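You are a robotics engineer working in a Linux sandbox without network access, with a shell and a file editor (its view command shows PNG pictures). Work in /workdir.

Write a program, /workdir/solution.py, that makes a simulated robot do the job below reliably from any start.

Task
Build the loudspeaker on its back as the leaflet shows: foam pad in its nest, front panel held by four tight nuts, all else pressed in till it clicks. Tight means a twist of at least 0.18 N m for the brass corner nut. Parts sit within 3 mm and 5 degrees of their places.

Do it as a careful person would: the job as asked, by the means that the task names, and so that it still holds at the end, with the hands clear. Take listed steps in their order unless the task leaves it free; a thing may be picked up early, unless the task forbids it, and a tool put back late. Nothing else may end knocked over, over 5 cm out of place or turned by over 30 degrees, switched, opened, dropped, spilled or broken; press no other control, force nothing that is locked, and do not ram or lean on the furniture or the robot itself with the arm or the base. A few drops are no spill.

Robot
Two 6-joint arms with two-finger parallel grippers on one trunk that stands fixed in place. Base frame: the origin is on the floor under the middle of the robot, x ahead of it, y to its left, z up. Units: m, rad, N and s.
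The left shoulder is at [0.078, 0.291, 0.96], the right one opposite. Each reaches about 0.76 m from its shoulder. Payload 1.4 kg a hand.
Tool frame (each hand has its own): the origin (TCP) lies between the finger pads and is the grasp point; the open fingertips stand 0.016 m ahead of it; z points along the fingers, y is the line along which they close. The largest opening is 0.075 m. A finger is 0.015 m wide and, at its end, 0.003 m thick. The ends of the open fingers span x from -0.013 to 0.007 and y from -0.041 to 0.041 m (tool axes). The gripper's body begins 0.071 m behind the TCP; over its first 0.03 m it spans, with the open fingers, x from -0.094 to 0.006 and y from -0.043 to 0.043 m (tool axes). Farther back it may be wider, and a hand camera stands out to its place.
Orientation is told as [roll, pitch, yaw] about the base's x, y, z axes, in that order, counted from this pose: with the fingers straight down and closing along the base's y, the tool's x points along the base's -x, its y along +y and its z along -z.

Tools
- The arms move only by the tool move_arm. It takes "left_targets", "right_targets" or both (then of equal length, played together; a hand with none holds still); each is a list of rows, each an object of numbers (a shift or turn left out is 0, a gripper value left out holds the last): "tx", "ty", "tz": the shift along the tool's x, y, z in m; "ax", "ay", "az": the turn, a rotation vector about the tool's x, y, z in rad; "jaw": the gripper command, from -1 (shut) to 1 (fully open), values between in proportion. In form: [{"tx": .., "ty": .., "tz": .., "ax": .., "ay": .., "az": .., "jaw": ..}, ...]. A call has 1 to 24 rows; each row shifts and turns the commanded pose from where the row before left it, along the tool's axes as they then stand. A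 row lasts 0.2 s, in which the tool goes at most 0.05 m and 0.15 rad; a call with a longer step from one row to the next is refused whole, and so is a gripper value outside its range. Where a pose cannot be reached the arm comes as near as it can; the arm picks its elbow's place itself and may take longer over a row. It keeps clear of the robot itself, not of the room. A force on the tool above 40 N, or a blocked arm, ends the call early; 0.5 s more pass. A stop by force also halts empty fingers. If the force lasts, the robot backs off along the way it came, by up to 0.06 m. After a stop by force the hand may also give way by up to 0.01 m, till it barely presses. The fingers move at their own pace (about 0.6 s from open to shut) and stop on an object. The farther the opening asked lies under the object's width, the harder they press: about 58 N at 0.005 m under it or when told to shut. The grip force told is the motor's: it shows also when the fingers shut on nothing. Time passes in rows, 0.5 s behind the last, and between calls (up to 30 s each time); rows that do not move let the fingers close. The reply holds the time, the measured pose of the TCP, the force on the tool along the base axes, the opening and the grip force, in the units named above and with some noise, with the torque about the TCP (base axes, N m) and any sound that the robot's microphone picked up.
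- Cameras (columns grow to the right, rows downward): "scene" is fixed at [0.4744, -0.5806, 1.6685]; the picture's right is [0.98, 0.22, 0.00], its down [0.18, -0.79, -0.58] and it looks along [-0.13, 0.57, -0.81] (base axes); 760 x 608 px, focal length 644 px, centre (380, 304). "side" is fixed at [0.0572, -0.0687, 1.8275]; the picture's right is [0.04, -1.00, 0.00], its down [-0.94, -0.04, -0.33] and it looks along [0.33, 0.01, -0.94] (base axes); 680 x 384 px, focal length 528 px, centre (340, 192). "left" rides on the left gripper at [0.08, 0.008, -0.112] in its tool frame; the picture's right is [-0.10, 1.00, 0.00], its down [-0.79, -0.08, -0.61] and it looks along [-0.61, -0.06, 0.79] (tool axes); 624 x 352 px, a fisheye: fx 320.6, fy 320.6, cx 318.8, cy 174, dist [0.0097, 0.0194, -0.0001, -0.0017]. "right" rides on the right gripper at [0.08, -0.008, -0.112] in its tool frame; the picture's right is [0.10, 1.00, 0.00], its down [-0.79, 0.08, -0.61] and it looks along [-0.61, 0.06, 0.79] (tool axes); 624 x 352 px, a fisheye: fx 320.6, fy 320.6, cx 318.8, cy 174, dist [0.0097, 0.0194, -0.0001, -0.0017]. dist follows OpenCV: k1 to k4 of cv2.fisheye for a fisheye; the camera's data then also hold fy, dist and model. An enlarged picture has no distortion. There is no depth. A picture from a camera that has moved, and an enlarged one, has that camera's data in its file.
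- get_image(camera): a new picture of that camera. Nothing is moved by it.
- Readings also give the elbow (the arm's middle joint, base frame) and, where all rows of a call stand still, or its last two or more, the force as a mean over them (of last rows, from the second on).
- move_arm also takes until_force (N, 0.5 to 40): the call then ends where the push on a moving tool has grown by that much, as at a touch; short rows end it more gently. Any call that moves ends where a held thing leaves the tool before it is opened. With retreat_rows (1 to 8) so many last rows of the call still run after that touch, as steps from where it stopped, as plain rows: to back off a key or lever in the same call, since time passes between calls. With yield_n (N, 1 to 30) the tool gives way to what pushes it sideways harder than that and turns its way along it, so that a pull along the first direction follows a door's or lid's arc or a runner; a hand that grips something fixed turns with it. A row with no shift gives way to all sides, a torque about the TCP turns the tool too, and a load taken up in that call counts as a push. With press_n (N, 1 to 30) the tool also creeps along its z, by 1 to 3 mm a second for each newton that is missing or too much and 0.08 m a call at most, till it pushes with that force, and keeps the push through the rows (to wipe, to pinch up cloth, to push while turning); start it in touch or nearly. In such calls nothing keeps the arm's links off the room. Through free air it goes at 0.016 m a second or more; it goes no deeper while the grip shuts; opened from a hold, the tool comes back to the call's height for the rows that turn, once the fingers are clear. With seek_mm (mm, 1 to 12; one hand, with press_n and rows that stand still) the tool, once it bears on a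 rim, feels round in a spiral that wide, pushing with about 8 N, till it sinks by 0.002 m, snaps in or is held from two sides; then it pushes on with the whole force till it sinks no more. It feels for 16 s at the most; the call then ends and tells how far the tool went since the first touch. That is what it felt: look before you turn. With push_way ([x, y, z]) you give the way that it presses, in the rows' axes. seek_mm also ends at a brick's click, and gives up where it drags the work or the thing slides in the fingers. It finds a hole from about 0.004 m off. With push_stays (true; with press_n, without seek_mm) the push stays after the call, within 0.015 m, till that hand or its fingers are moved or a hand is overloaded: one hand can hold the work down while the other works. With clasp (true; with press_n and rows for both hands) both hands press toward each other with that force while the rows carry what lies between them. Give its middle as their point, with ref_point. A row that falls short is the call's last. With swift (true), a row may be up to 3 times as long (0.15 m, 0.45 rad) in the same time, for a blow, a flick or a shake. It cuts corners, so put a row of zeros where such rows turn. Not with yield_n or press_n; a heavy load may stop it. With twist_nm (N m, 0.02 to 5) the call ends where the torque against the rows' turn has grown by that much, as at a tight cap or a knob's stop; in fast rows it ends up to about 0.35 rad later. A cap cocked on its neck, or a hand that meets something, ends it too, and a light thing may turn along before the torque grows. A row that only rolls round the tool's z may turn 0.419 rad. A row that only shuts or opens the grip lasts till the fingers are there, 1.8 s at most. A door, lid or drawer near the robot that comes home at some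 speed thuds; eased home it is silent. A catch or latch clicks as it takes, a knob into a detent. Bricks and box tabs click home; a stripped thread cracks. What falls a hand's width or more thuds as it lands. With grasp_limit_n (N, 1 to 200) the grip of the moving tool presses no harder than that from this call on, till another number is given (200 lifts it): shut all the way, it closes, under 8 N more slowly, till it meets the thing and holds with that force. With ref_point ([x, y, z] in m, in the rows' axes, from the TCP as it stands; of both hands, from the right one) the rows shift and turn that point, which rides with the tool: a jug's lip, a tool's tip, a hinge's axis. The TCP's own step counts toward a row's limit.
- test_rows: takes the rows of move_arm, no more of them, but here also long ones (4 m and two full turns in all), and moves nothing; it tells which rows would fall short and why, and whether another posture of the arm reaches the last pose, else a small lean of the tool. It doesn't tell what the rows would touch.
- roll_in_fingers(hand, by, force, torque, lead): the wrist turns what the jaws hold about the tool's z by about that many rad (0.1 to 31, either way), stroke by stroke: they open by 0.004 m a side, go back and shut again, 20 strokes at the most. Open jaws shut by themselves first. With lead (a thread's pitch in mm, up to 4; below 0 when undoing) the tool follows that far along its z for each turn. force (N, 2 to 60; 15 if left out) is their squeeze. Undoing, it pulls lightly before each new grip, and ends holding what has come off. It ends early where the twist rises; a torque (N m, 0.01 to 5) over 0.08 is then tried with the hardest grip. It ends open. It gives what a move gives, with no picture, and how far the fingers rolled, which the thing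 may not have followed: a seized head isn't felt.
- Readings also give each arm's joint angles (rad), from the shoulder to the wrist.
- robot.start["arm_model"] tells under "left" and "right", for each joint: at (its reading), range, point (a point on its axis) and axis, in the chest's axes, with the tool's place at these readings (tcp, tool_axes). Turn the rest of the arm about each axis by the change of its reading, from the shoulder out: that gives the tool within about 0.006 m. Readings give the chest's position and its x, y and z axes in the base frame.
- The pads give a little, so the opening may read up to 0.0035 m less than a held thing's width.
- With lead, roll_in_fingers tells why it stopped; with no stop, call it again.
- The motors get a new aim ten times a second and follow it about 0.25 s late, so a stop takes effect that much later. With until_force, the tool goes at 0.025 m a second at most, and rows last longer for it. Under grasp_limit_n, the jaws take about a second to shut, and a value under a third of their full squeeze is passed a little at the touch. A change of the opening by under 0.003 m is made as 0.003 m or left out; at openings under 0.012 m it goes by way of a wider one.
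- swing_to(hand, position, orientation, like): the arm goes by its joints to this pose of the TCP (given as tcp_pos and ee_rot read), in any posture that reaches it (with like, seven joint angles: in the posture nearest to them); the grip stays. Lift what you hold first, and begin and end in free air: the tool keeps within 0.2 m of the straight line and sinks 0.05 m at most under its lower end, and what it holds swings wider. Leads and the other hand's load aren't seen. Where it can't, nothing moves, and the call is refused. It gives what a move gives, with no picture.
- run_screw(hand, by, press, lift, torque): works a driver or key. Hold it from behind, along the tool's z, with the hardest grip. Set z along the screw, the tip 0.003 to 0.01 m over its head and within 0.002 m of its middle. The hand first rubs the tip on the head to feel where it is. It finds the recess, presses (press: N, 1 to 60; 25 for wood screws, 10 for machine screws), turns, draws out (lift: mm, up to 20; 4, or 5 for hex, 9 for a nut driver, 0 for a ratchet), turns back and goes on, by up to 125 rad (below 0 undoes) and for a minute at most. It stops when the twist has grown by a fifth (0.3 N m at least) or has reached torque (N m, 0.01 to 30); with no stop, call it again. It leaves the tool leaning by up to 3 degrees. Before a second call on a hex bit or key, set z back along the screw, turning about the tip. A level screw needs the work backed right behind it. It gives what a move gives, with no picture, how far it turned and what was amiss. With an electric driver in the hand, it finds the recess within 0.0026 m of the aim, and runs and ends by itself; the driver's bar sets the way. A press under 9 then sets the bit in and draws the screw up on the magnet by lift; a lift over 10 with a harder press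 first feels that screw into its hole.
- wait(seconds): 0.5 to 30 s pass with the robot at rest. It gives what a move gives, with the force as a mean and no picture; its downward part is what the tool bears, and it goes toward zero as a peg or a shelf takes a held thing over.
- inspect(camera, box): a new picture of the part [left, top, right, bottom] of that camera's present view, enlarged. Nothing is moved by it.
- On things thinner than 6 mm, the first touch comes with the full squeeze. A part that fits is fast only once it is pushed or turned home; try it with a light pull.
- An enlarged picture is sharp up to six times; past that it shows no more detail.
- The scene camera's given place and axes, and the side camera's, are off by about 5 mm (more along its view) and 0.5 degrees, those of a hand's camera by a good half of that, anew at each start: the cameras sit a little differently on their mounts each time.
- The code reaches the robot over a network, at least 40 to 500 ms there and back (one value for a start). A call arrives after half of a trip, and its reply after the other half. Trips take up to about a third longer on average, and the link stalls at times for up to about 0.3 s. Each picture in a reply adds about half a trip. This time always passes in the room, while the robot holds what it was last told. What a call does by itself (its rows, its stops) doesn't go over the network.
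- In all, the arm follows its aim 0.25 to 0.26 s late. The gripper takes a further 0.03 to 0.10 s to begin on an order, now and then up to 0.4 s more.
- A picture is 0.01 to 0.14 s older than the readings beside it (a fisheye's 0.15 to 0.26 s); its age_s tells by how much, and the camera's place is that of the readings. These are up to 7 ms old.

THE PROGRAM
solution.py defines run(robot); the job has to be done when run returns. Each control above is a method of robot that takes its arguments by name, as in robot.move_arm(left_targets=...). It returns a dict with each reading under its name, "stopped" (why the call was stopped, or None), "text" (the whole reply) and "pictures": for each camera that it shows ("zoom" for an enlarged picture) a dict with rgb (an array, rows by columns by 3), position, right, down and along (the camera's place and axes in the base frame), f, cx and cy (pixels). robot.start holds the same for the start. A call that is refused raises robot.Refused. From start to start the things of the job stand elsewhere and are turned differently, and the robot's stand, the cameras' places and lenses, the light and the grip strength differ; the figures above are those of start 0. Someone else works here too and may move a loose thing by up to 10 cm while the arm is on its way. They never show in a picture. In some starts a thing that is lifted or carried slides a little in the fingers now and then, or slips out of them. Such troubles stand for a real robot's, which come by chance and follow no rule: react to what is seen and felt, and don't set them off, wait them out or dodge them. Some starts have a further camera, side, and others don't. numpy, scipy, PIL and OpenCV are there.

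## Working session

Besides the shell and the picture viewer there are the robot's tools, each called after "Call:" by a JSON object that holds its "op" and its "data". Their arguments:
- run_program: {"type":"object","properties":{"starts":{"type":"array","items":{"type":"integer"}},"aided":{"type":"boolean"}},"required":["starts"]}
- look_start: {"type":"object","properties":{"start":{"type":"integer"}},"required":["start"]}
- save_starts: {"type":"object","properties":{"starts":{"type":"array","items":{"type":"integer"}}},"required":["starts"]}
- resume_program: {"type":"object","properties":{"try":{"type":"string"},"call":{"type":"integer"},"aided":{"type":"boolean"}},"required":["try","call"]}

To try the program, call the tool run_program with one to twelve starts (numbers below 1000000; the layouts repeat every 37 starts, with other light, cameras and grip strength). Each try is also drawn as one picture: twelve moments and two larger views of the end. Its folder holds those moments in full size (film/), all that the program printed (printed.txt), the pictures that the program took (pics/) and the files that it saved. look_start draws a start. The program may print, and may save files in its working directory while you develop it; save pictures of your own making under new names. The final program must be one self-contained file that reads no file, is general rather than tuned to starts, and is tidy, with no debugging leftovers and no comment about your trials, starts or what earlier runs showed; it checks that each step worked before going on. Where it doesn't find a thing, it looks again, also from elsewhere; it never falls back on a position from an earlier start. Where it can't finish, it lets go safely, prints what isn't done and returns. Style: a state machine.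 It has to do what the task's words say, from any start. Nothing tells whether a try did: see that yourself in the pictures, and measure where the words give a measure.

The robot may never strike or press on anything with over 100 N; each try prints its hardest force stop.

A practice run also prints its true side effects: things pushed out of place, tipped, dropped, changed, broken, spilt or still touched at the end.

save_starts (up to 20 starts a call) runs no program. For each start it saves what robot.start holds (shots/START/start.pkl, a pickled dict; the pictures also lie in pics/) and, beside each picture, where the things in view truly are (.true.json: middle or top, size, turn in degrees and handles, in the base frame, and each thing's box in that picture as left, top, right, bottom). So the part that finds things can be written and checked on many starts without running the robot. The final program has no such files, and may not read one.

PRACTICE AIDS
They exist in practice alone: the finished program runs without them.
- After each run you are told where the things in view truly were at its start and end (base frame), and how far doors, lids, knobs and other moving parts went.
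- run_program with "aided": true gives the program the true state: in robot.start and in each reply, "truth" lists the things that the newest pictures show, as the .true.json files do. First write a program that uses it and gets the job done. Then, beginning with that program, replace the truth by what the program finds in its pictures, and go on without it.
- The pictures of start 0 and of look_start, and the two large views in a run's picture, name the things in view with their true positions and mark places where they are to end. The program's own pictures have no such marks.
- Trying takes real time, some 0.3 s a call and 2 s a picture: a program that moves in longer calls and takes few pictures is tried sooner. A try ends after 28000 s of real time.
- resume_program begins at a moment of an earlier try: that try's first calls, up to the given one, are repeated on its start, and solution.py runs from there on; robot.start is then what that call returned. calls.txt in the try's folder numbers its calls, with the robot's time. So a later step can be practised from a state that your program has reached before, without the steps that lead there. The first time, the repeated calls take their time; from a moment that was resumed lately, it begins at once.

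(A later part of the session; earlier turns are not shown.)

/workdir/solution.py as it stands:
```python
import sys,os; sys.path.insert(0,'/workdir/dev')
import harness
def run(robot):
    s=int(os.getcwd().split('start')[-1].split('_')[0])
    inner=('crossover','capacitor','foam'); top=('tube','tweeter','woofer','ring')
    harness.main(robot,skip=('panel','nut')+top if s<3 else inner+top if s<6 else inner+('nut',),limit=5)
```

```bash
cd /workdir && dev/lg 028_start8 '^PICK ring' 90
```

```text
PICK ring c295 t607
see ring r 90/0/0 0.82 moved [-0.5 0.5 0] 0.1deg tilt 0 err [-1.2 1.7 0.0] y-90 t0 #47
trim 90/0/0 [-0.6 -0.5 -0.6] -> [-0.6 -0.5 -0.6] 0 calls
jaw 0 -> 8.1
see ring r 90/0/0 0.86 moved [-0.4 2.8 0.4] 0.3deg tilt 1 err [-1.3 2.9 0.7] y-85 t0 #48
INSERT ring c302 t620
held 0.81 [0.0 -0.3 0.0 0.1 5.9 0.0] w 8.1 err [-0.3 0.5 0.7] y-26 t1 #49
cabinet 0.77/391 [0.8 0.7 1.0] [5.2 -1.8 6.3] total [0.3 0.0 0.1] #50
held 0.83 [-0.1 0.2 -0.5 7.2 8.4 0.0] w 8.1 err [-0.2 1.3 -0.2] y-26 t0 #51
cabinet 0.72/338 [-0.6 -0.6 1.0] [6.1 -1.4 0.5] total [-0.2 0.0 0.6] #52
trim 150/1/0 [-1.5 -1.6 1.2] -> [0.4 0.2 3.6] 2 calls
lower [-0.1 -0.1 2.0]
in [-0.1 -0.1 2.0]
in [0.4 -0.1 1.9]
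push 4 [0.1 -2.2 0.4] [-0.5 -0.2  4. ]
push 9 [-0.7 -3.3 -1.7] [ 0.5 -0.8  9.9]
push 15 [-1.5 -3.4 -3.4] [ 1.5 -0.4 17.4]
push 21 [-2.9 -5.3 -6.2] [ 0.6  1.6 23.6]
push 27 [-4.1 -6.9 -12.2] [ 1.   1.6 27.9]
push 32 [-4.7 -7.2 -13.5] [-0.2  2.1 34.5]
jaw 31 -> 31.2
CHECK ring c324 t658
cabinet 0.71/459 [-1.0 -1.9 -0.1] [1.6 2.1 -2.6] total [-1.3 -1.8 -2.0] #53
see ring l 74/-10/0 0.77 moved [-3.3 0.9 -0.3] 0.2deg tilt 0 err [0.7 1.1 1.5] y-26 t0 at [-37.0 -1.0 103.5] #54
PRESS ring c329 t670
see ring l -130/0/0 0.85 moved [1.0 0.6 0.1] 0.1deg tilt 0 err [-0.3 0.4 1.5] y-26 t0 at [-37.0 -1.0 103.5] #55
trim -129/1/0 [-0.4 1.7 0.8] -> [0 -0.5 0.8] 2 calls
push 4 [-39.7 25.2 9.7] [ 0.7 -0.5  5.4]
push 9 [-40.3 25.1 8.3] [ 0.8 -0.5 12.4]
push 15 [-40.9 25.7 7.5] [ 0.3  1.1 18.2]
push 21 [-42.6 26.9 4.7] [-0.2 -0.6 23.6]
push 27 [-43.7 27.4 1.5] [ 1.7  0.6 27.7]
push 32 [-43.5 26.8 0.5] [ 0.   0.4 34.2]
CHECK ring c345 t703
cabinet 0.75/435 [0.8 0.7 0.6] [1.3 0.7 1.5] total [-0.6 -0.9 -0.5] #56
see ring l 75/-10/0 0.80 moved [0 0.6 0.8] 0.1deg tilt 0 err [-0.2 0.8 0.7] y-28 t0 at [-37.0 0.0 103.5] #57
PRESS ring c351 t715
see ring l -130/0/0 0.85 moved [0.1 0.3 -0.3] 0.2deg tilt 0 err [-0.3 0.6 0.9] y-28 t0 at [-37.0 0.0 103.5] #58
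trim -130/1/0 [0.6 1.4 3.2] -> [0.7 -0.7 3.0] 2 calls
push 4 [-40.7 25.4 8.4] [ 0.5 -0.8  5.3]
push 9 [-41.4 25.4 7.4] [ 0.7  0.4 12.3]
push 15 [-42.0 24.9 6.9] [ 0.8  0.3 17.8]
push 21 [-43.8 26.6 4.0] [ 0.6  0.3 23.9]
push 27 [-44.5 27.7 0.6] [ 0.6 -0.2 28.1]
push 32 [-44.5 26.5 -0.1] [ 0.8  1.3 33.9]
CHECK ring c367 t749
cabinet 0.73/460 [-0.2 -0.4 0.5] [1.8 1.6 0.1] total [-1.0 -1.1 -0.5] #59
see ring l 75/-10/0 0.80 moved [0.0 -0.7 0.2] 0.1deg tilt 0 err [-0.4 1.3 0.8] y-29 t0 at [-37.0 0.0 103.5] #60
PRESS ring c371 t756
see ring l -130/0/0 0.85 moved [0.4 0.4 -0.2] 0.1deg tilt 0 err [-0.8 0.9 0.9] y-29 t0 at [-37.0 0.0 103.5] #61
trim -130/0/0 [-0.7 0.2 3.0] -> [0.3 -0.6 3.5] 1 calls
push 4 [-40.1 25.6 8.5] [ 0.3 -0.7  4.5]
push 9 [-40.6 25.6 7.6] [1.2 0.9 9.8]
push 15 [-41.1 26.2 6.8] [ 1.5  0.8 16.8]
push 21 [-42.8 27.6 4.5] [ 0.2 -0.7 23.5]
push 27 [-43.9 27.6 0.9] [ 1.5  0.7 26.9]
push 32 [-43.7 26.8 -0.1] [ 1.1  0.8 33.5]
CHECK ring c386 t788
cabinet 0.72/458 [0.3 0.1 0.3] [1.3 1.4 0.6] total [-0.8 -0.8 0.1] #62
see ring l 75/-10/0 0.80 moved [-0.1 0 0] 0.2deg tilt 0 err [-0.7 0.9 1.0] y-29 t0 at [-37.0 0.0 103.5] #63
PLAN ring c390 t796
plan ring left 1.7 final -121/0/0 -120/0/0 G [-4.0 -46.5 20.0] open [31.0 31.0]
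PICK ring c390 t796
see ring l -120/0/0 0.82 moved [0.1 0.2 0] 0.0deg tilt 0 err [-0.8 0.7 1.0] y-29 t0 #64
trim -120/0/0 [0.4 0.5 -0.4] -> [0.4 0.5 -0.4] 0 calls
jaw 0 -> 7.7
see ring l -121/1/0 0.86 moved [0.6 1.5 0.1] 0.9deg tilt 1 err [-0.8 0.3 0.9] y-23 t1 #65
INSERT ring c398 t814
held 0.85 [0.2 0.3 -0.1 3.5 7.8 -0.2] w 7.7 err [-1.0 0.4 1.0] y-22 t1 #66
cabinet 0.73/383 [1.5 1.0 0.3] [-6.2 5.8 -0.2] total [0.1 -0.4 -0.1] #67
held 0.88 [-0.1 0.1 -0.1 2.8 2.7 -0.1] w 7.7 err [-1.0 0.2 1.1] y-22 t1 #68
cabinet 0.72/364 [0.6 1.0 0.1] [-5.7 5.7 1.0] total [0.2 0.1 0.9] #69
trim -120/1/0 [-1.8 -1.7 2.7] -> [1.1 -0.9 4.5] 3 calls
lower [-0.2 -0.9 2.0]
in [-0.2 -0.9 2.0]
in [0.7 -0.7 2.1]
push 4 [-1.4 -1.1 0.7] [ 0.3 -0.4  5.8]
push 9 [-3.3 -0.8 -1.2] [ 1.6 -0.8  9.7]
push 15 [-4.6 -0.2 -2.7] [ 2.6 -0.7 17.1]
push 21 [-6.2 0.6 -5.0] [ 3.5 -0.6 22.2]
push 27 [-7.9 0.6 -9.5] [ 4.2 -2.  27.8]
push 32 [-8.3 0.7 -10.4] [ 4.5 -1.8 35.5]
jaw 31 -> 30.6
CHECK ring c419 t848
cabinet 0.71/457 [-0.3 0.4 0.1] [1.4 1.3 -0.5] total [-0.2 0.6 0.4] #70
see ring l 74/-10/0 0.80 moved [-0.1 1.3 0.7] 0.6deg tilt 0 err [0.3 0.6 1.1] y-22 t0 at [-35.0 1.0 103.5] #71
PRESS ring c424 t858
see ring l -130/0/0 0.85 moved [0.4 -0.1 0] 0.1deg tilt 0 err [-0.1 0.7 1.2] y-22 t0 at [-35.0 1.0 103.5] #72
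trim -130/1/0 [-1.2 0.8 3.7] -> [0.1 -0.6 3.8] 3 calls
push 4 [-41.2 24.6 9.1] [ 1.1 -0.4  5.4]
```

```bash
cd /workdir && ls runs/028_start8 | grep -v "^ck\|^my\|^v[0-9]"; ls runs | head -20; cat runs/028_start8/printed.txt | head -40; ls runs/00*/ | grep -iv "^ck\|pkl" | head -70
```

```text
calls.txt
film
film.png
fixed.pkl
index.txt
log.txt
pics
printed.txt
solution.py
002_start0
003_start0
004_start0
005_start0
006_start0
007_start0
007_start3
008_start3
008_start5
009_start0
010_start3
011_start3
012_start3
013_start0
013_start3
014_start2
015_start2
016_start2
017_start2
018_start2
left: ['ring'] t 1896 cpu 64 mem 191 ring:PRESS:Stopped ring:INSERT:Trouble ring:INSERT:Trouble ring:INSERT:Trouble ring:INSERT:Trouble ring:INSERT:Trouble
runs/002_start0/:
calls.txt
film
film.png
pics
printed.txt
solution.py

runs/003_start0/:
calls.txt
film
film.png
pics
printed.txt
solution.py

runs/004_start0/:
film
film.png
pics
printed.txt
solution.py

runs/005_start0/:
calls.txt
film
film.png
pics
printed.txt
solution.py

runs/006_start0/:
calls.txt
film
film.png
pics
printed.txt
solution.py

runs/007_start0/:
calls.txt
film
film.png
pics
printed.txt
solution.py

runs/007_start3/:
calls.txt
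film
film.png
pics
printed.txt
solution.py

runs/008_start3/:
calls.txt
film
film.png
pics
printed.txt
solution.py

runs/008_start5/:
calls.txt
film
film.png
pics
printed.txt
solution.py
```

View /workdir/runs/028_start8/film.png

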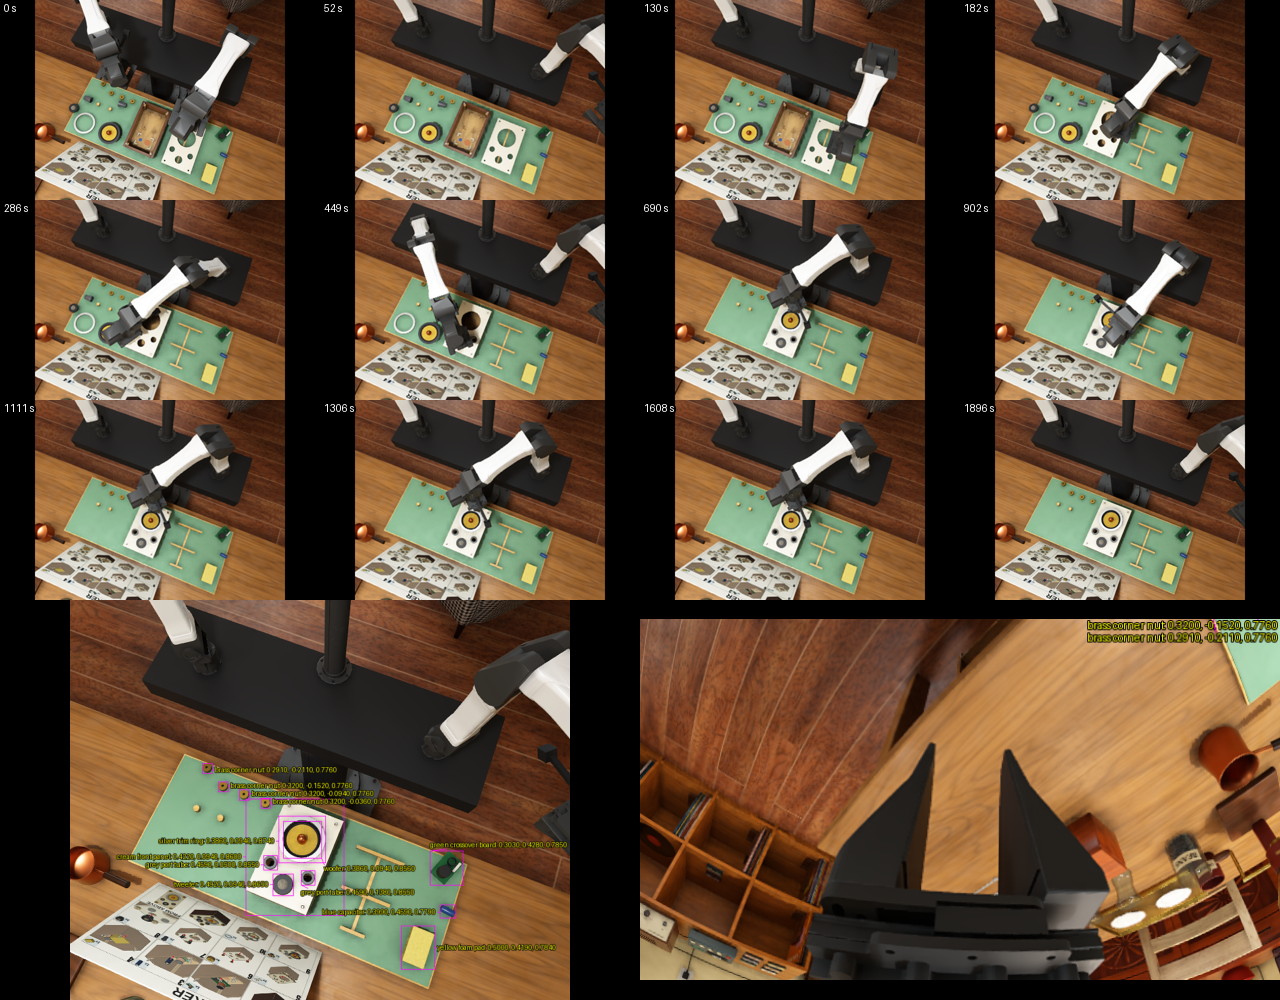

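```bash
cd /workdir && for d in runs/002_start0 runs/003_start0 runs/004_start0; do ls $d/pics | head -30 | tr '\n' ' '; echo; cat $d/calls.txt 2>/dev/null| cut -c1-160 | head -14; done
```

```text
000_left.json 000_left.png 000_right.json 000_right.png 000_scene.json 000_scene.png 000_side.json 000_side.png 001_zoom.json 001_zoom.png 002_zoom.json 002_zoom.png 003_zoom.json 003_zoom.png 004_zoom.json 004_zoom.png 005_zoom.json 005_zoom.png 006_zoom.json 006_zoom.png 007_zoom.json 007_zoom.png 008_zoom.json 008_zoom.png 009_zoom.json 009_zoom.png 010_zoom.json 010_zoom.png 011_zoom.json 011_zoom.png 
1 0.1 s inspect
2 0.2 s inspect
3 0.3 s inspect
4 0.4 s inspect
5 0.5 s inspect
6 0.6 s inspect
7 0.7 s inspect
8 0.8 s inspect
9 0.9 s inspect
10 1.0 s inspect
11 1.1 s inspect
12 1.2 s inspect
13 1.4 s inspect
14 1.5 s inspect
000_left.json 000_left.png 000_right.json 000_right.png 000_scene.json 000_scene.png 000_side.json 000_side.png 004_left.json 004_left.png 005_zoom.json 005_zoom.png 
1 0.8 s move_arm
2 1.9 s move_arm
3 3.4 s wait
4 3.5 s get_image
5 3.6 s inspect
6 3.8 s test_rows
7 4.8 s swing_to
8 6.0 s move_arm
9 8.1 s roll_in_fingers
10 8.8 s move_arm
000_left.json 000_left.png 000_right.json 000_right.png 000_scene.json 000_scene.png 000_side.json 000_side.png 
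```

```bash
cd /workdir && cat dev/mont.py | head -20; cat runs/002_start0/solution.py | head -30; python3 - <<'E'
import cv2,glob,numpy as np
fs=sorted(glob.glob('/workdir/runs/002_start0/pics/*zoom.png'))
ims=[cv2.resize(cv2.imread(f),(300,240)) for f in fs]
while len(ims)%4: ims.append(ims[0]*0)
cv2.imwrite('/workdir/view/m.jpg',np.vstack([np.hstack(ims[i:i+4]) for i in range(0,len(ims),4)]))
print(len(fs))
E
```

```text
import sys,pickle,numpy as np
from PIL import Image, ImageDraw
def mont(ims,cols,out='/workdir/view/m.png',size=None,labels=None):
    ims=[Image.fromarray(i) if isinstance(i,np.ndarray) else Image.open(i).convert('RGB') if isinstance(i,str) else i for i in ims]
    if size:
        ims=[i.resize((int(i.width*size/max(i.size)),int(i.height*size/max(i.size))),Image.LANCZOS) for i in ims]
    W=max(i.width for i in ims);H=max(i.height for i in ims)
    M=Image.new('RGB',(W*cols,H*((len(ims)+cols-1)//cols)))
    for k,i in enumerate(ims):
        M.paste(i,((k%cols)*W,(k//cols)*H))
        if labels: ImageDraw.Draw(M).text(((k%cols)*W+3,(k//cols)*H+3),str(labels[k]),fill=(255,255,0))
    M.save(out)
if __name__=='__main__':
    cols=int(sys.argv[1]); size=int(sys.argv[2]) or None
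    mont(sys.argv[3:],cols,size=size,labels=[a.split('/')[-1] for a in sys.argv[3:]])
import numpy as np
from PIL import Image
def run(robot):
    print(robot.start.keys())
    print({k:v for k,v in robot.start.items() if k not in ('pictures',)})
    print([m for m in dir(robot) if not m.startswith('_')])
    boxes=[('scene',[545,195,760,540]),('scene',[600,195,760,330]),('scene',[560,260,720,400]),('scene',[600,300,760,440]),('scene',[550,380,720,530]),
           ('side',[230,0,450,110]),('side',[235,0,345,105]),('side',[335,0,445,105]),('side',[240,95,350,230]),('side',[330,100,490,245]),
           ('scene',[385,245,555,370]),('scene',[400,150,570,280]),('scene',[330,345,460,545]),('scene',[450,370,560,560]),('left',[430,40,560,120])]
    for c,b in boxes:
        r=robot.inspect(camera=c,box=b)
        print(c,b,r['text'],{k:(v if k!='rgb' else v.shape) for k,v in r['pictures']['zoom'].items()})
15
```

View /workdir/view/m.jpg

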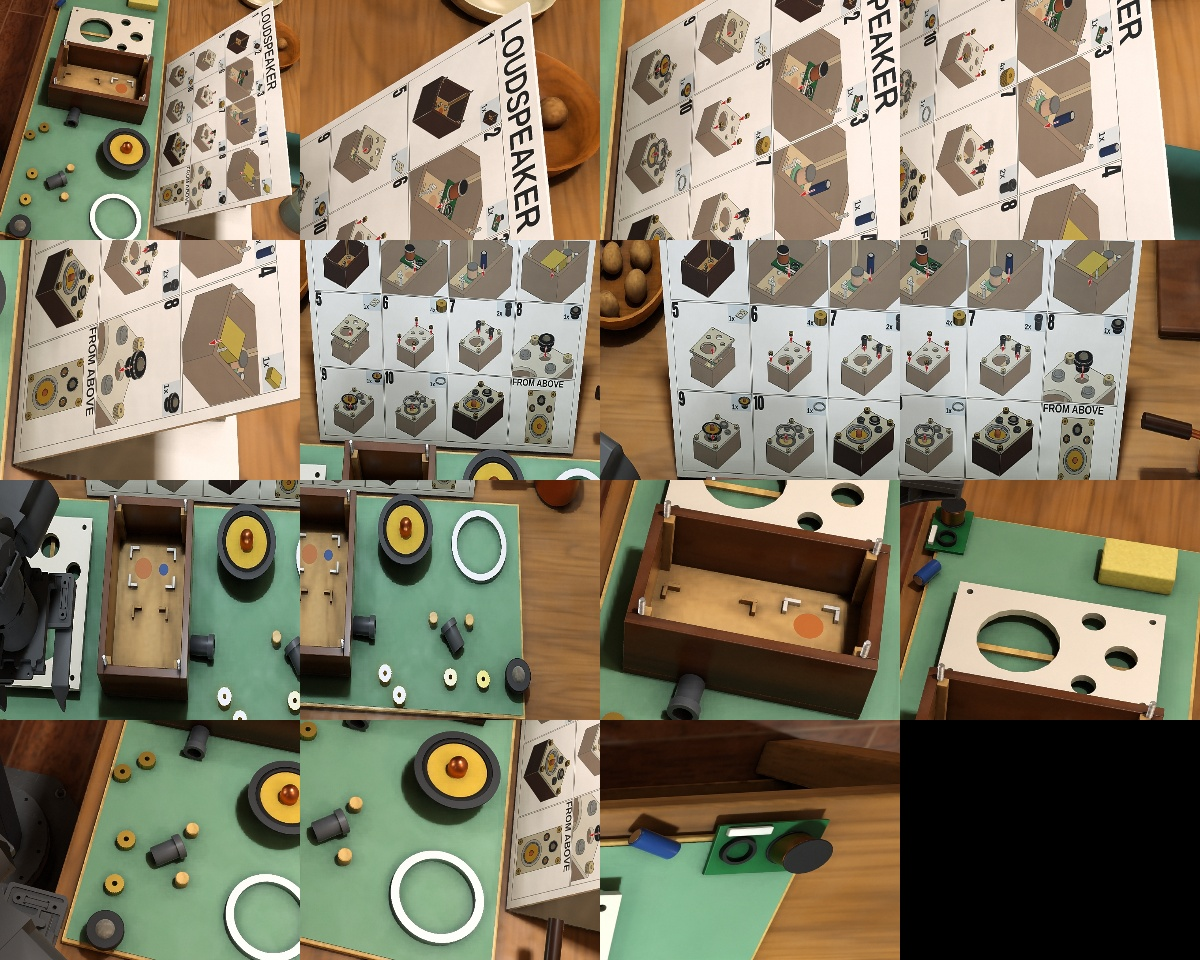

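```bash
cd /workdir && python3 - <<'E'
import cv2,glob,numpy as np
fs=sorted(glob.glob('/workdir/runs/002_start0/pics/*zoom.png'))
a=cv2.imread(fs[6]); b=cv2.imread(fs[7]); c=cv2.imread(fs[2]); print(a.shape,b.shape,c.shape)
h,w=a.shape[:2]
A=cv2.resize(a[int(h*.62):,int(w*.2):],None,fx=2.2,fy=2.2,interpolation=cv2.INTER_CUBIC)
h,w=c.shape[:2]
C=cv2.resize(np.rot90(c[int(h*.1):,:int(w*.35)]).copy(),None,fx=2,fy=2,interpolation=cv2.INTER_CUBIC)
W=max(A.shape[1],C.shape[1]); M=np.zeros((A.shape[0]+C.shape[0],W,3),np.uint8); M[:A.shape[0],:A.shape[1]]=A; M[A.shape[0]:,:C.shape[1]]=C
cv2.imwrite('/workdir/view/m.jpg',M); print(M.shape)
E
grep -n "woofer" runs/028_start8/log.txt | tail -5; dev/lg 028_start8 '^INSERT woofer' 22
```

```text
(384, 680, 3) (384, 680, 3) (608, 760, 3)
(853, 1197, 3)
167:PICK woofer c254 t531
168:   see woofer r 30/24/-0 0.76 moved [-2.9 2.7 -0.2] 0.2deg tilt 0 err [-0.3 0.1 0.3] y-90 t0 #40
171:   see woofer r 30/25/1 0.72 moved [0.4 0.1 0.8] 0.5deg tilt 0 err [-2.1 1.7 0.6] y-90 t1 #41
172:INSERT woofer c263 t549
191:CHECK woofer c291 t600
INSERT woofer c263 t549
held 0.77 [0.2 0.1 0.1 -1.8 -0.5 0.8] w 21.1 err [-0.3 1.2 2.1] y-75 t1 #42
cabinet 0.65/387 [-2.2 -1.8 -1.3] [0.1 -0.7 -6.8] total [-1.4 -0.7 -4.5] #43
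held 0.78 [-0.1 0.2 -0.5 0.0 0.4 0.0] w 21.1 err [-0.6 1.6 1.6] y-75 t1 #44
cabinet 0.67/408 [0.6 -0.6 -0.8] [1.1 -1.0 -1.7] total [-0.7 -1.4 -6.2] #45
trim 45/26/2 [0.5 1.7 1.7] -> [1.1 1.2 2.5] 6 calls
lower [0.6 1.9 43.6]
rub [-0.3 -1.0 43.6] d0.4 -> [-3.0 -4.4 41.6] Fz -3.2
rub [0.1 1.2 41.6] d0.0 -> [-3.8 -2.9 39.5] Fz -3.0
rub [0.9 -0.2 39.5] d0.5 -> [0.6 -0.4 39.3] Fz -3.5
rub [0.4 1.7 39.3] d1.2 -> [-4.6 2.5 30.7] Fz -3.5
in [-4.6 2.5 30.7]
in [-0.6 0.6 1.7]
push 4 [-1.3 0.9 1.1] [0.8 0.4 3.1]
push 9 [-1.6 -0.5 -0.3] [-1.1  0.9  7.4]
push 15 [-2.1 -1.5 -1.8] [ 0.3  2.3 12.7]
! 287 heard: snap
push 21 [-3.7 -3.3 -4.4] [-1.5  0.1 19.9]
jaw 44 -> 44.1
CHECK woofer c291 t600
LOOK ring c291 t600
see ring r 105/-10/0 0.72 moved [1.5 -2.3 0.5] 0.2deg tilt 0 err [-1.7 2.2 0.0] y-90 t0 #46
```

View /workdir/view/m.jpg

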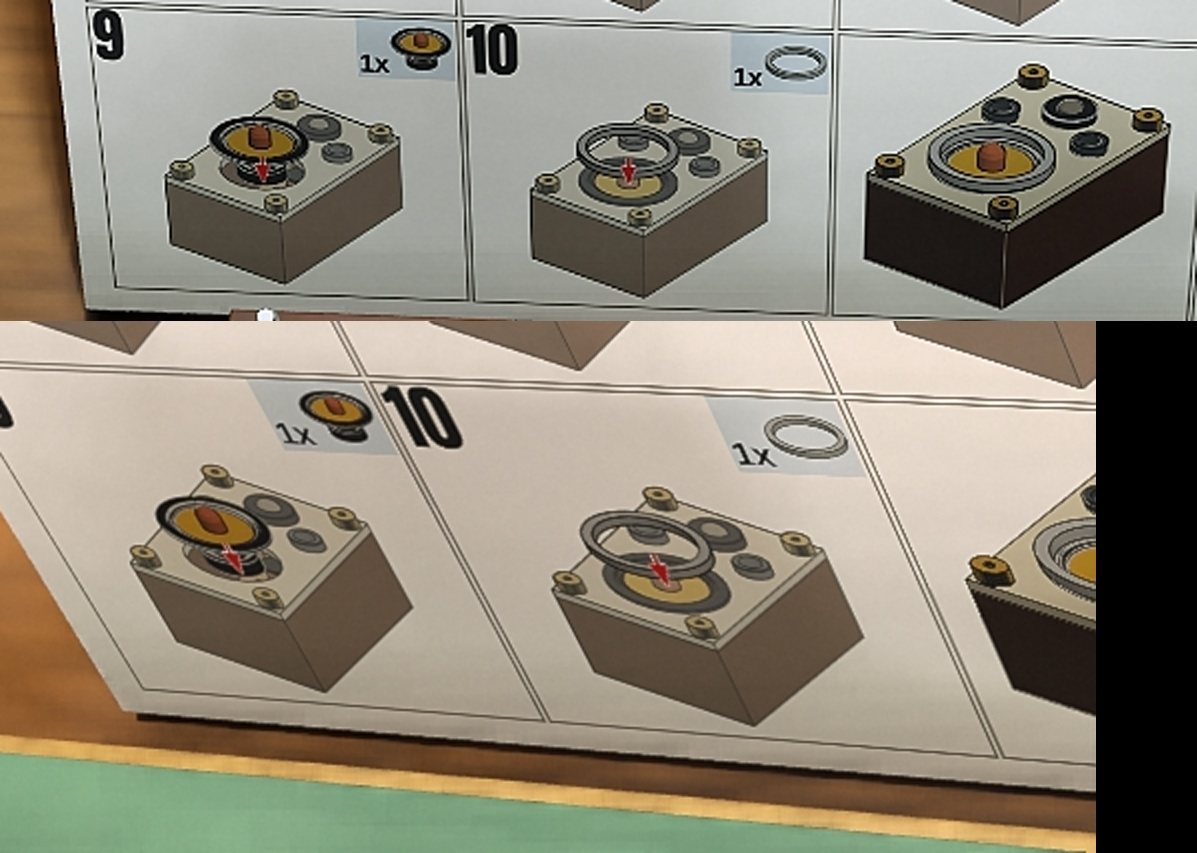

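```bash
cd /workdir && cat src/60_plan.py
```

```text
# ---------------------------------------------------------------- planning

SPARE_OPENINGS = (0.022, 0.011)
REGRASP_COST, PICK_LIFT, HOVER = 4.0, 0.035, 0.012
Stand = namedtuple("Stand", "T opening")
Move = namedtuple("Move", "cost arm G width pick place")
Stroke = namedtuple("Stroke", "arm lean bank first middle last")


def awkwardness(arm, relief, poses, opening, lift, floor=0.0015):
    """What it costs to have the hand at each pose: infinite where it cannot be, or cannot come straight down."""
    cost = np.full(len(poses), np.inf)
    allowed = poses[:, 2, 2] < -0.45
    for T in arm.barred:
        allowed &= ((np.linalg.norm((poses - T)[:, :3, 3], axis=1) > 0.05)
                    | (np.linalg.norm((poses - T)[:, :3, :3], axis=(1, 2)) > 0.5))
    index = np.flatnonzero(allowed)
    if len(index):
        room = np.minimum(*(arm.calibration.rough_joints(shift(0, 0, up) @ poses[index])[1] for up in (0, lift)))
        index, room = index[room > 0.04], room[room > 0.04]
    if len(index):
        clear, above = relief.clearance(poses[index], hand_points(opening))
        lean = np.arccos(np.minimum(-poses[index, 2, 2], 1))
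        cost[index] = np.where((clear > 0.0018) & (above > floor),
                               (0.005 / np.maximum(clear, 1e-4)) ** 2 + 0.1 / room + (lean / 0.6) ** 2, np.inf)
    return cost


def stands(arm, relief, kind, grasps, T, lift):
    """For each grasp of a part at T: the least cost, with the hand's pose and opening at that cost."""
    poses = T @ kind.spins()[None] @ grasps.G[:, None]
    cost, opening = np.full(poses.shape[:2], np.inf), np.zeros(poses.shape[:2])
    skew = np.abs(poses[..., 2, 1])
    for width in np.unique(grasps.width):
        for extra, spare in enumerate(SPARE_OPENINGS):
            rows = (grasps.width == width)[:, None] & (skew < 0.4) & (cost > 1.5)
            wide = min(width + spare, MAX_OPENING)
            now = awkwardness(arm, relief, poses[rows], wide, lift) + 0.6 * extra + (skew[rows] / 0.3) ** 2
            opening[rows] = np.where(now < cost[rows], wide, opening[rows])
            cost[rows] = np.minimum(now, cost[rows])
    best = np.arange(len(cost)), cost.argmin(1)
    return cost[best], poses[best], opening[best]


def route(arm, relief, goal, points):
    """Three legs of joint aims that lead to the goal: up, across and down, as low as is safe."""
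    ends = arm.q, goal
    heights = [arm.calibration.true(q, STILL)[2, 3] for q in ends]
    for level in np.arange(min(heights), 1.14, 0.015):
        rises = [max(level - z, 0) for z in heights]
        tops = [arm.lifted(q, rise) for q, rise in zip(ends, rises)]
        line = np.linspace(*tops, 3 + int(np.abs(tops[1] - tops[0]).max() / 0.04))
        poses = np.array([arm.calibration.true(q, STILL) for q in line]) @ arm.grip_frame
        clear, above = relief.clearance(poses, points)
        far = np.linalg.norm(poses[-1, :3, 3] - poses[0, :3, 3]) + 0.1 * np.abs(tops[1] - tops[0]).max()
        if clear.min() > np.clip(0.25 * far, 0.004, 0.018) and above.min() > np.clip(0.5 * far, 0.004, 0.045):
            up, down = ([arm.lifted(q, rise * part) for part in (0, 0.25, 0.5, 0.75, 1)] if rise else []
                        for q, rise in zip(ends, rises))
            return up[1:], [tops[1]], down[-2::-1]
    raise Trouble("no free way for the hand")


def viewpoint(scene, arms, point, far=1.0, facing=None):
    """An arm and a pose from which its camera shows a point well; with `facing`, from about that side."""
    R = leaning(*(grid(range(0, 360, 15), range(-10, 46, 9))[:, :2].T * DEG))
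    poses = np.vstack([pose(R, point - R @ np.array(place) * far * MM)
                       for place in ((0, 0, 55), (15, 0, 80), (30, 0, 115), (30, 0, 160))])
    relief, blockers, options = scene.relief(), [scene.cabinet.part, scene.panel.part, scene.trunk], []
    for arm in arms:
        eyes = poses[:, :3, :3] @ arm.eye + poses[:, :3, 3]
        towards = unit(eyes - point)
        cost = (awkwardness(arm, relief, poses, MAX_OPENING, 0, 0.025) + 25 * np.linalg.norm(eyes - point, axis=1)
                + np.linalg.norm(arm.chain.base - point) + (-4 * towards[:, 2] if facing is None else -9 * towards @ facing))
        index = np.flatnonzero(np.isfinite(cost))
        index = index[relief.clearance(poses[index], hand_points(MAX_OPENING))[0] > 0.012]
        for i in index[np.argsort(cost[index])][:150]:
            hidden = 1 - clear_of(eyes[i], point + 0.018 * around(6), [], blockers).mean()
            options.append((cost[i] + 12 * hidden, arm, poses[i]))
    if not options:
        raise Trouble("no place to look from")
    return min(options, key=lambda option: option[0])[1:]


def free_spots(scene, relief, arms, kind):
    """Level places with room to set a part down, a few handy ones for each arm and for both."""
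    spots = moved(scene.board, grid(range(-130, 131, 10), range(-440, 451, 10)) * MM)
    spots[:, 2] = scene.ground(spots, scene.cabinet.kind)
    rings = np.vstack([r * around(12) for r in np.arange(0, 0.075, 0.008)])
    points = spots[:, None] + rings
    level = (np.abs(relief.height(points, 1) - spots[:, 2:]) < 0.002) & (points[..., 0] > scene.board[0, 3] - 0.155)
    free = np.where(level, 0.08, np.linalg.norm(rings, axis=1)).min(1)
    roomy = free > np.abs(kind.corners[:, :2]).max(0).min() + 0.008
    spots, free = spots[roomy], free[roomy]
    reach = np.array([np.linalg.norm((spots - arm.chain.base)[:, :2], axis=1) for arm in arms])
    chosen = []
    for worth in [free - 0.4 * np.abs(r - 0.33) for r in reach for _ in range(2)] + [0.5 * free - reach.max(0)] * 3:
        for other in chosen:
            worth = np.where(np.linalg.norm(spots - other, axis=1) < 0.04, -np.inf, worth)
        if len(worth) and np.isfinite(worth.max()):
            chosen.append(spots[worth.argmax()])
    return chosen + [moved(scene.panel.T, np.array([40, 0, FACE - RIM]) * MM)] * (kind.name in ("crossover", "foam"))


def restings(scene, relief, kind, spots):
    """The poses in which a part has room to stand or lie on the spots."""
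    yaws = spin(np.arange(8) * 45 * DEG)
    poses = list(yaws[:8 // kind.turns] if kind.turns else yaws[:1])
    if kind.lying:
        T = pose(turn(Y * kind.lying)) @ shift(-kind.middle)
        poses += list(yaws @ shift(-Z * moved(T, kind.corners)[:, 2].min()) @ T)
    placed = [(shift(spot) @ T, moved(T, kind.skin) + spot, spot[2]) for spot in spots for T in poses]
    return [T for T, skin, z in placed if relief.height(skin, 3).max() < z + 0.002 < scene.ground(skin, kind).min() + 0.004]


def plan_move(scene, arms, thing, seat):
    """The first move of the cheapest way to bring a part to its seat, and whether that move ends there.

    The part is set down in between if need be. Without a seat it is only put out of the way.
    """
    kind, relief, crowded = thing.kind, scene.relief(thing), scene.relief()

    def table(T, up=PICK_LIFT, relief=relief):
        return [stands(arm, relief, kind, kind.grasps, T, up) for arm in arms]

    def best(a, b):
        options = []
        for arm, here, there in zip(arms, a, b):
            cost = here[0] + there[0] + kind.grasps.cost
            g = cost.argmin()
            options.append(Move(cost[g], arm, kind.grasps.G[g], kind.grasps.width[g],
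                                Stand(here[1][g], here[2][g]), Stand(there[1][g], there[2][g])))
        return min(options, key=lambda move: move.cost)

    start, total, first, final = table(thing.T, relief=crowded), np.inf, None, True
    if seat is not None:
        goal = table(shift(0, 0, kind.short) @ seat, kind.entry - kind.short + HOVER)
        first = best(start, goal)
        total = first.cost
    if total > 3 * REGRASP_COST:
        places = restings(scene, relief, kind, free_spots(scene, crowded if seat is None else relief, arms, kind))
        stops = [table(T) for T in places if T[2, 2] > 0.9]
        onward = [REGRASP_COST + (0 if seat is None else best(stop, goal).cost) for stop in stops]
        for attempt in range(3):
            for stop, rest in zip(stops, onward):
                move = best(start, stop)
                if move.cost + rest < total:
                    total, first, final = move.cost + rest, move, False
            if total < (5 + 2 * attempt) * REGRASP_COST or attempt == 2:
                break
            between = stops + [table(T) for T in places if attempt and T[2, 2] < 0.9]
            onward = [min((best(stop, later).cost + rest + REGRASP_COST for later, rest in zip(stops, onward)), default=np.inf)
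                      for stop in between]
            stops = between
    if not np.isfinite(total):
        raise NoWay(f"no way to take the {kind.name} to its place")
    return first, final


def pinched(thing, G, hand):
    """The pose that a part takes when the pads shut on it at the grasp G: square between them, and in their middle."""
    T, across = thing.T, hand[:3, 1]
    if thing.kind.turns:
        own = min((T @ thing.kind.spins() @ G), key=lambda grasp: np.linalg.norm(gap(grasp, hand)[3:]))
    else:
        own = T @ spin(np.arctan2(*(T[:3, :3].T @ across)[1::-1]) - np.pi / 2) @ G
    angle = wrap(heading_of(hand, 0) - heading_of(own, 0))
    return shift(own[:3, 3] + across * (across @ (hand - own)[:3, 3])) @ spin(angle) @ shift(-own[:3, 3]) @ T


def plan_press(scene, arms, thing):
    """An arm and the pose in which its fingertips stand on a part to press it home."""
    kind = thing.kind
    R = leaning(*(grid(range(0, 360, 10), range(0, 51, 5))[:, :2].T * DEG))
    points = moved(thing.T, kind.spins()[::3, :3, :3] @ kind.press.point)
    poses, relief = np.vstack([pose(R, point - R @ FINGERTIP) for point in points]), scene.relief(thing)
    costs = [awkwardness(arm, relief, poses, kind.press.opening, 0.02) for arm in arms]
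    arm, cost = min(zip(arms, costs), key=lambda option: option[1].min())
    if not np.isfinite(cost.min()):
        raise Trouble(f"no way to press the {kind.name}")
    return arm, poses[cost.argmin()]


NUT_OPENING = 0.05


def on_nut(stroke, base, heading):
    """The hand's pose at a nut whose underside has its middle at `base`."""
    R = leaning(heading, stroke.lean, stroke.bank)
    pad = np.array([np.interp(stroke.lean, (0, 0.7), (0, 1.5)), 0, 11]) * MM
    tips = FINGERTIP - pad + np.outer((1, -1), Y) * 0.014
    return pose(R, base + Z * (0.003 - (R[..., 2, :] @ tips.T).min()) - R @ pad)


def nut_arc(stroke, base, first, last, hop=0.0):
    """Poses of the hand round a nut, one for each row, rising by `hop` in between."""
    parts = np.linspace(0, 1, 2 + int(abs(last - first) / np.interp(stroke.lean, (0, 0.6), (14 * DEG, 10 * DEG))))
    return shift(np.outer(hop * np.sin(np.pi * parts), Z)) @ on_nut(stroke, base, first + (last - first) * parts)


def plan_stroke(scene, arms, nut, seat):
    """The arm, the slant of the hand and the range of headings that turn a nut farthest at one go."""
    relief, options = scene.relief(nut), []
    for arm in arms:
        towards = seat[:3, 3] - arm.chain.base
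        headings = np.arctan2(towards[1], towards[0]) + np.arange(150, -151, -5) * DEG
        for lean, bank, _ in grid(range(0, 46, 5), (0, -10, 10)):
            stroke = Stroke(arm, lean * DEG, bank * DEG, 0, 0, 0)
            poses = on_nut(stroke, seat[:3, 3], headings)
            fine = np.isfinite(awkwardness(arm, relief, poses, NUT_OPENING, 0.015, 0))
            fine &= arm.calibration.rough_joints(poses)[1] > 0.1
            bounds = np.flatnonzero(np.diff(np.r_[0, fine, 0])).reshape(-1, 2)
            for first, end in bounds:
                span = min(headings[first] - headings[end - 1], 210 * DEG)
                middle = (headings[first] + headings[end - 1]) / 2
                options.append((span * (1 - lean / 130 - abs(bank) / 30),
                                stroke._replace(first=middle + span / 2, middle=middle, last=middle - span / 2)))
    worth, stroke = max(options, key=lambda option: option[0], default=(0, None))
    if worth < 10 * DEG:
        raise Trouble("no way to turn the nut")
    return stroke
```

```bash
cd /workdir && cat src/65_bench.py; sed -n 110,216p src/50_scene.py
```

```text
# ---------------------------------------------------------------- getting about and looking

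PARKED = np.array([0.22, 0.52, 1.03])
# Where the left hand looks over the board from: mm from the board's middle, then heading, lean and bank in degrees.
OUTLOOKS = [(-60, 60, 200, -20, 5, 0), (0, 20, 150, 0, 25, 0), (-20, -40, 160, 10, 20, 10), (-130, 90, 140, 0, 10, 0),
            (10, 120, 150, -50, 30, 10), (-70, 170, 170, -60, 0, 0), (-70, 200, 160, -120, -12, 0),
            (-20, 270, 150, -75, 15, -15), (-110, 290, 190, 10, -10, 0), (-60, 400, 170, 20, -10, 0)]
SEARCH_ORDER = ("panel", "woofer", "ring", "foam", "crossover", "tweeter", "tube", "capacitor", "nut")
SEEN = 0.3


class Bench:
    """Both arms, and what they know of the table."""

    def __init__(self, robot):
        self.link, self.kinds = Link(robot), make_kinds()
        self.arms = [Arm(self.link, side) for side in ("left", "right")]
        self.fixed = {name: self.fixed_view(picture) for name, picture in robot.start["pictures"].items()
                      if name not in ("left", "right")}
        self.scene, self.arm, self.goal, self.mirages = None, self.arms[0], np.eye(4), []

    def go(self, arm, T, opening=None):
        """Takes a hand, with what it holds, to a pose by a free way."""
        self.arm, self.goal, goal = arm, T, arm.joints(T)
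        points = hand_points(max(arm.opening, opening or 0))
        if arm.held:
            points = np.vstack([points, moved(arm.H, arm.held.kind.skin)])
        up, across, down = route(arm, self.scene.relief(arm.held), goal, points) if self.scene else ([], [goal], [])
        if up:
            arm.follow(up, rest=0)
        arm.follow(across, rest=0 if down else 2, opening=opening)
        if arm.adrift:
            arm.anchor()
        if down:
            arm.follow(down)

    def park(self, *arms):
        for arm in arms:
            place = PARKED * [1, arm.sign, 1]
            T = pose(leaning(np.arctan2(*(place - arm.chain.base)[1::-1]), 5 * DEG), place)
            if np.abs(arm.joints(T) - arm.q).max() > 0.15:
                self.go(arm, T)

    def travel(self, arm, T, opening=None):
        self.park(*(other for other in self.arms if other is not arm))
        self.go(arm, T, opening)

    def fixed_view(self, picture):
        view = View(picture)
        view.cover([hull for arm in self.arms for hull in arm.hulls()] + [hull for hull, _ in trunk_shape().hulls()])
        return view

    def find_board(self):
        """Finds the board with the fixed cameras or, failing that, with those of the hands."""
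        self.scene = None
        self.park(*self.arms)
        views = [self.fixed_view(self.link("get_image", camera=name)["pictures"][name]) for name in self.fixed]
        score, board = find_board(views + list(self.fixed.values()), self.kinds, 0.007)
        for arm in self.arms:
            if score < 0.6:
                self.travel(arm, pose(leaning(-0.3 * arm.sign, 0), (0.38, 0.1 * arm.sign, 1.04)))
                score, board = max((score, board), find_board([arm.look("wide")], self.kinds, 0.05), key=lambda x: x[0])
        if score < 0.4:
            raise Trouble("the work board is not to be seen")
        self.scene = Scene(self.kinds, board)

    def outlooks(self, arm):
        """Takes a hand over its half of the board, and yields a picture from each place."""
        relief = self.scene.relief()
        changes = grid((0, -30, 30, -60, 60), (0, 10, -10, 20), (0, 30))
        for x, y, z, heading, lean, bank in OUTLOOKS:
            places = (np.array([x, y * arm.sign, z]) + changes * [1, 0, 1]) * MM
            poses = self.scene.board @ pose(leaning(heading * arm.sign * DEG, (lean + changes[:, 1]) * DEG,
                                                    bank * arm.sign * DEG), places)
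            cost = awkwardness(arm, relief, poses, MAX_OPENING, 0.02) + np.abs(changes) @ (0.03, 0.1, 0.03)
            if np.isfinite(cost.min()):
                try:
                    self.travel(arm, poses[cost.argmin()], MAX_OPENING)
                except OutOfReach:
                    arm.barred.append(self.goal)
                else:
                    yield arm.look("wide")

    def calibrate(self):
        """Learns where each hand truly is by the board and the cabinet, and returns the pictures taken for it."""
        views, landmarks = [], self.scene.parts()
        for arm in self.arms:
            arm.calibration, arm.grip_frame, arm.finger_doubt = Calibration(arm.chain), np.eye(4), 6.0
            taken = [(view, arm.learn_from(view, landmarks)) for view in self.outlooks(arm)]
            if sum(good for _, good in taken) < 4:
                raise Trouble(f"the {arm.side} camera does not make out the cabinet")
            arm.find_fingers([view for view, _ in taken[:5]])
            views += [view for view, _ in taken]
        self.scene.trunk = trunk_shape(), shift(np.mean([arm.calibration.ends()[0][:3, 3] for arm in self.arms], 0))
        return views

    def tiles(self):
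        """Enlarged pictures of the table from those fixed cameras that show the cabinet."""
        self.park(*self.arms)
        views, board = [], self.scene.board
        for name, whole in self.fixed.items():
            tiles = []
            for y in (-0.28, 0, 0.28):
                pixels = whole.project(moved(board, [0, y, 0]) + 0.21 * around(16))
                box = np.clip([pixels.min(0), pixels.max(0)], 0, whole.free.shape[::-1]).round().astype(int)
                if np.diff(box, axis=0).min() > 40:
                    tiles.append(self.fixed_view(self.link("inspect", camera=name, box=box.ravel().tolist())["pictures"]["zoom"]))
            found = fit(tiles, self.scene.parts(), board[:3, 3], spreads(np.eye(3) * 0.01, np.eye(3) * 0.01))
            for tile in tiles if found.score > 0.5 else ():
                tile.T, tile.blurred = inv(found.move) @ tile.T, {}
                views.append(tile)
        return views

    def views_round(self, point):
        """Pictures of the surroundings of a point from above, one from each side."""
        views = []
        for side in (Y, -Y):
            arm, T = viewpoint(self.scene, self.arms, point, 2.0, unit(Z + 0.4 * side))
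            self.travel(arm, T, MAX_OPENING)
            views.append(arm.look("wide", at=point))
        return views

    def take_stock(self, views, wanted):
        """Adds to the scene those of the wanted parts that it lacks and the views show."""
        for name in SEARCH_ORDER:
            kind, missing = self.kinds[name], wanted.count(name) - len(self.scene.loose(name))
            if missing > 0:
                found = [T for T, _ in search(views, self.scene, kind, missing, self.scene.things)
                         if not any(other is kind and np.linalg.norm(moved(T, kind.middle) - place) < 0.01
                                    for other, place in self.mirages)]
                for T in found[:missing]:
                    self.scene.add(kind, T)

    def face(self, thing, facing=None):
        """Brings a camera close to a part, and returns that arm."""
        arm, T = viewpoint(self.scene, self.arms, thing.middle, np.clip(thing.kind.size / 0.045, 1, 1.5), facing)
        self.travel(arm, T, MAX_OPENING)
        return arm

    def examine(self, thing, facing=None):
        """Finds the pose of a loose part from close by; tells whether the part is there."""
        scene, kind = self.scene, thing.kind
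        view, others = self.face(thing, facing).look(kind.zoom, at=thing.middle), scene.parts(thing)
        found = refine([view], kind, thing.T, others, 0.003)
        if found.score < 0.6 or thing is not scene.panel:
            spot = scene.under(thing.middle, kind)
            heights = scene.relief(thing).height(spot + grid(*[np.linspace(-1, 1, 9) * (kind.size + 0.004)] * 2))
            tilts = (False,) if np.abs(heights - spot[2]).max() < 0.002 else (False, True)
            anew = locate([view], scene, kind, spot, 0.014, others, tilts=tilts)
            found = anew if anew.score > found.score - 0.03 else found
        return self.note(thing, found, view)

    def note(self, thing, found, view):
        if found.score > SEEN:
            thing.update(found.T)
            if thing.kind.name == "capacitor":
                thing.up += silver_end(view, thing, self.scene.parts(thing))
            if thing.up < 0:
                thing.flip()
        return found.score > SEEN

    def sight_resting(self, arm, thing, lift=0.0005, tilt=0.008, perhaps=None):
        """Corrects the pose of a part from where the hand is, also trying another pose; tells whether the part is there."""
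        view, guesses = arm.look(thing.kind.zoom, at=thing.middle), [thing] + [Thing(thing.kind, perhaps)] * (perhaps is not None)
        found = [track(view, guess, self.scene.parts(thing), guess.middle, np.diag([0.001, 0.001, lift]),
                       np.diag([tilt, tilt, min(0.0012 / thing.kind.reach, 0.05)])) for guess in guesses]
        return self.note(thing, max(found, key=lambda sighting: sighting.score), view)

    def sight_held(self, arm):
        """Corrects the pose of the part in the fingers, where it may have slid."""
        thing, T = arm.held, arm.T
        thing.T = T @ arm.H
        if thing.kind.soft:
            return
        shifts = np.array([0.0003 * unit(np.cross(Z, T[:3, 1])), 0.0005 * T[:3, 1], 0.001 * Z])
        found = track(arm.look(thing.kind.zoom, at=thing.middle), thing, self.scene.parts(thing), T[:3, 3], shifts,
                      (T[:3, :3] * [0.01, 0.03, 0.01]).T)
        if found.score > 0.2:
            thing.update(found.T)
            arm.H = inv(T) @ thing.T

    def sight_cabinet(self, arm, point):
        """Finds the cabinet anew round a point of it, and returns its pose as this arm sees it."""
        scene, view = self.scene, arm.look("wide" if arm.held is self.scene.panel else "normal", at=point)
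        parts, others = [thing.part for thing in scene.assembly], scene.parts(*scene.assembly)
        found = fit([view], parts, point, spreads(np.diag([0.002, 0.002, 0.001]), np.diag([0.004, 0.004, 0.01])), others)
        if found.score < 0.55:
            wider = fit_hard([view], parts, point, spreads(np.diag([0.01, 0.01, 0.002]), np.diag([0.005, 0.005, 0.05])),
                             others, 0.55, 9)
            found = wider if wider.score > found.score + 0.05 else found
        if found.score < 0.35:
            raise Trouble("the cabinet is not where it was")
        T = found.move @ scene.cabinet.T
        scene.move_assembly(T)
        return T
        else:
            self.T = pose(swing(self.T[:3, 2], T[:3, 2]) @ self.T[:3, :3], T[:3, 3])

    def flip(self):
        self.T, self.up = self.T @ self.kind.overturn, -self.up


class Relief:
    """The heights of everything on the table, to tell how clear of it a hand is."""
    ORIGIN, SIZE, MARGINS, UNIT = np.array([0, -0.7]), (850, 1400), (0, 2, 4, 7, 12, 18), 1e-4

    def __init__(self, board, parts):
        self.ground = np.full(self.SIZE, (board[2, 3] - BOARD_THICKNESS * MM) / self.UNIT, np.int16)
        self.stamp(self.ground, Shape().box((*BOARD_HALF, -10), (-BOARD_HALF[0], -BOARD_HALF[1], 0)), board)
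        self.layers = [np.zeros(self.SIZE, np.int16)]
        for shape, T in parts:
            self.stamp(self.layers[0], shape, T)
        for inner, outer in zip(self.MARGINS, self.MARGINS[1:]):
            disc = cv2.getStructuringElement(cv2.MORPH_ELLIPSE, (2 * (outer - inner) + 1,) * 2)
            self.layers.append(cv2.dilate(self.layers[-1], disc))

    def cells(self, points):
        return np.clip(((points[..., :2] - self.ORIGIN) / MM + 0.5).astype(int), 0, np.array(self.SIZE) - 1)

    def stamp(self, heights, shape, T):
        for corners, holes in shape.hulls():
            corners = moved(T, corners)
            cells = self.cells(corners)
            low, high = cells.min(0), cells.max(0) + 1
            mask = np.zeros(high - low, np.uint8)
            cv2.fillConvexPoly(mask, cv2.convexHull((cells - low)[:, ::-1].astype(np.int32)), 1)
            for x, y, r in holes if abs(T[2, 2]) > 0.99 else ():
                centre = self.cells(moved(T, [x, y, 0])) - low
                cv2.circle(mask, (int(centre[1]), int(centre[0])), int(r / MM), 0, -1)
            patch = heights[low[0]:high[0], low[1]:high[1]]
            patch[mask > 0] = np.maximum(patch[mask > 0], corners[:, 2].max() / self.UNIT)

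    def height(self, points, layer=0):
        i, j = np.moveaxis(self.cells(np.asarray(points)), -1, 0)
        return np.maximum(self.ground[i, j], self.layers[layer][i, j]) * self.UNIT

    def clearance(self, poses, points):
        """For each pose: how far the points stay from the things, and how far above the table or board."""
        result = np.zeros((2, len(poses)))
        for first in range(0, len(poses), 200):
            some = poses[first:first + 200]
            world = points @ np.swapaxes(some[:, :3, :3], 1, 2) + some[:, None, :3, 3]
            index, z = self.cells(world) @ (self.SIZE[1], 1), world[..., 2]
            clear = np.max([np.minimum(z - layer.take(index) * self.UNIT, (margin + 0.5) * MM)
                            for margin, layer in zip(self.MARGINS, self.layers)], 0)
            result[:, first:first + 200] = clear.min(1), (z - self.ground.take(index) * self.UNIT).min(1)
        return result


class Scene:
    def __init__(self, kinds, board):
        self.kinds, self.board, self.board_shape = kinds, board, board_shape()
        self.cabinet = Thing(kinds["cabinet"], board, seated=True)
        self.panel = Thing(kinds["panel"], board @ shift(np.array(PANEL_REST) * MM))
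        self.things = [self.cabinet, self.panel]
        self.trunk, self.leaflet = (trunk_shape(), np.eye(4)), (leaflet_shape(), board)

    def loose(self, name):
        return [thing for thing in self.things if thing.kind.name == name and not thing.seated]

    def add(self, kind, T):
        thing = self.panel if kind is self.panel.kind else Thing(kind, T)
        thing.T = T
        self.things.append(thing)

    def under(self, point, kind):
        """The place on the ground under a point."""
        return np.r_[point[:2], self.ground(point, kind)]

    @property
    def assembly(self):
        return [thing for thing in self.things if thing.seated]

    def move_assembly(self, T):
        """Sets the cabinet, with all that is in it, level on the board at about T."""
        move = shift(T[0, 3], T[1, 3], self.board[2, 3]) @ spin(yaw_of(T)) @ inv(self.cabinet.T)
        for thing in self.assembly:
            thing.T = move @ thing.T

    def parts(self, *without):
        return [thing.part for thing in self.things if thing not in without] + [(self.board_shape, self.board)]

    def relief(self, *without):
        return Relief(self.board, self.parts(*without) + [self.trunk, self.leaflet])

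    def ground(self, points, kind=None):
        """The height of the surface that a part would rest on at each point."""
        surfaces = [(self.board, BOARD_HALF, 0)]
        if kind is self.panel.kind:
            surfaces += [(self.board, BOARD_HALF, PANEL_REST[2]), (self.cabinet.T, (110, 70), RIM)]
        elif kind is not self.cabinet.kind:
            surfaces += [(self.cabinet.T, (110, 70), FLOOR), (self.panel.T, (110, 70), FACE - RIM)]
        height = np.full(np.shape(points)[:-1], self.board[2, 3] - BOARD_THICKNESS * MM)
        for T, half, top in surfaces:
            over = (np.abs(moved(inv(T), points)[..., :2]) < np.array(half) * MM).all(-1)
            height = np.where(over, np.maximum(height, T[2, 3] + top * MM), height)
        return height

    def dropped(self, kind, T, tilted=False):
        """The part lowered till it rests on the ground under its middle or, if tilted, under any corner."""
        corners = moved(T, kind.corners)
        return shift(0, 0, (self.ground(corners if tilted else moved(T, kind.middle), kind) - corners[:, 2]).max()) @ T
```

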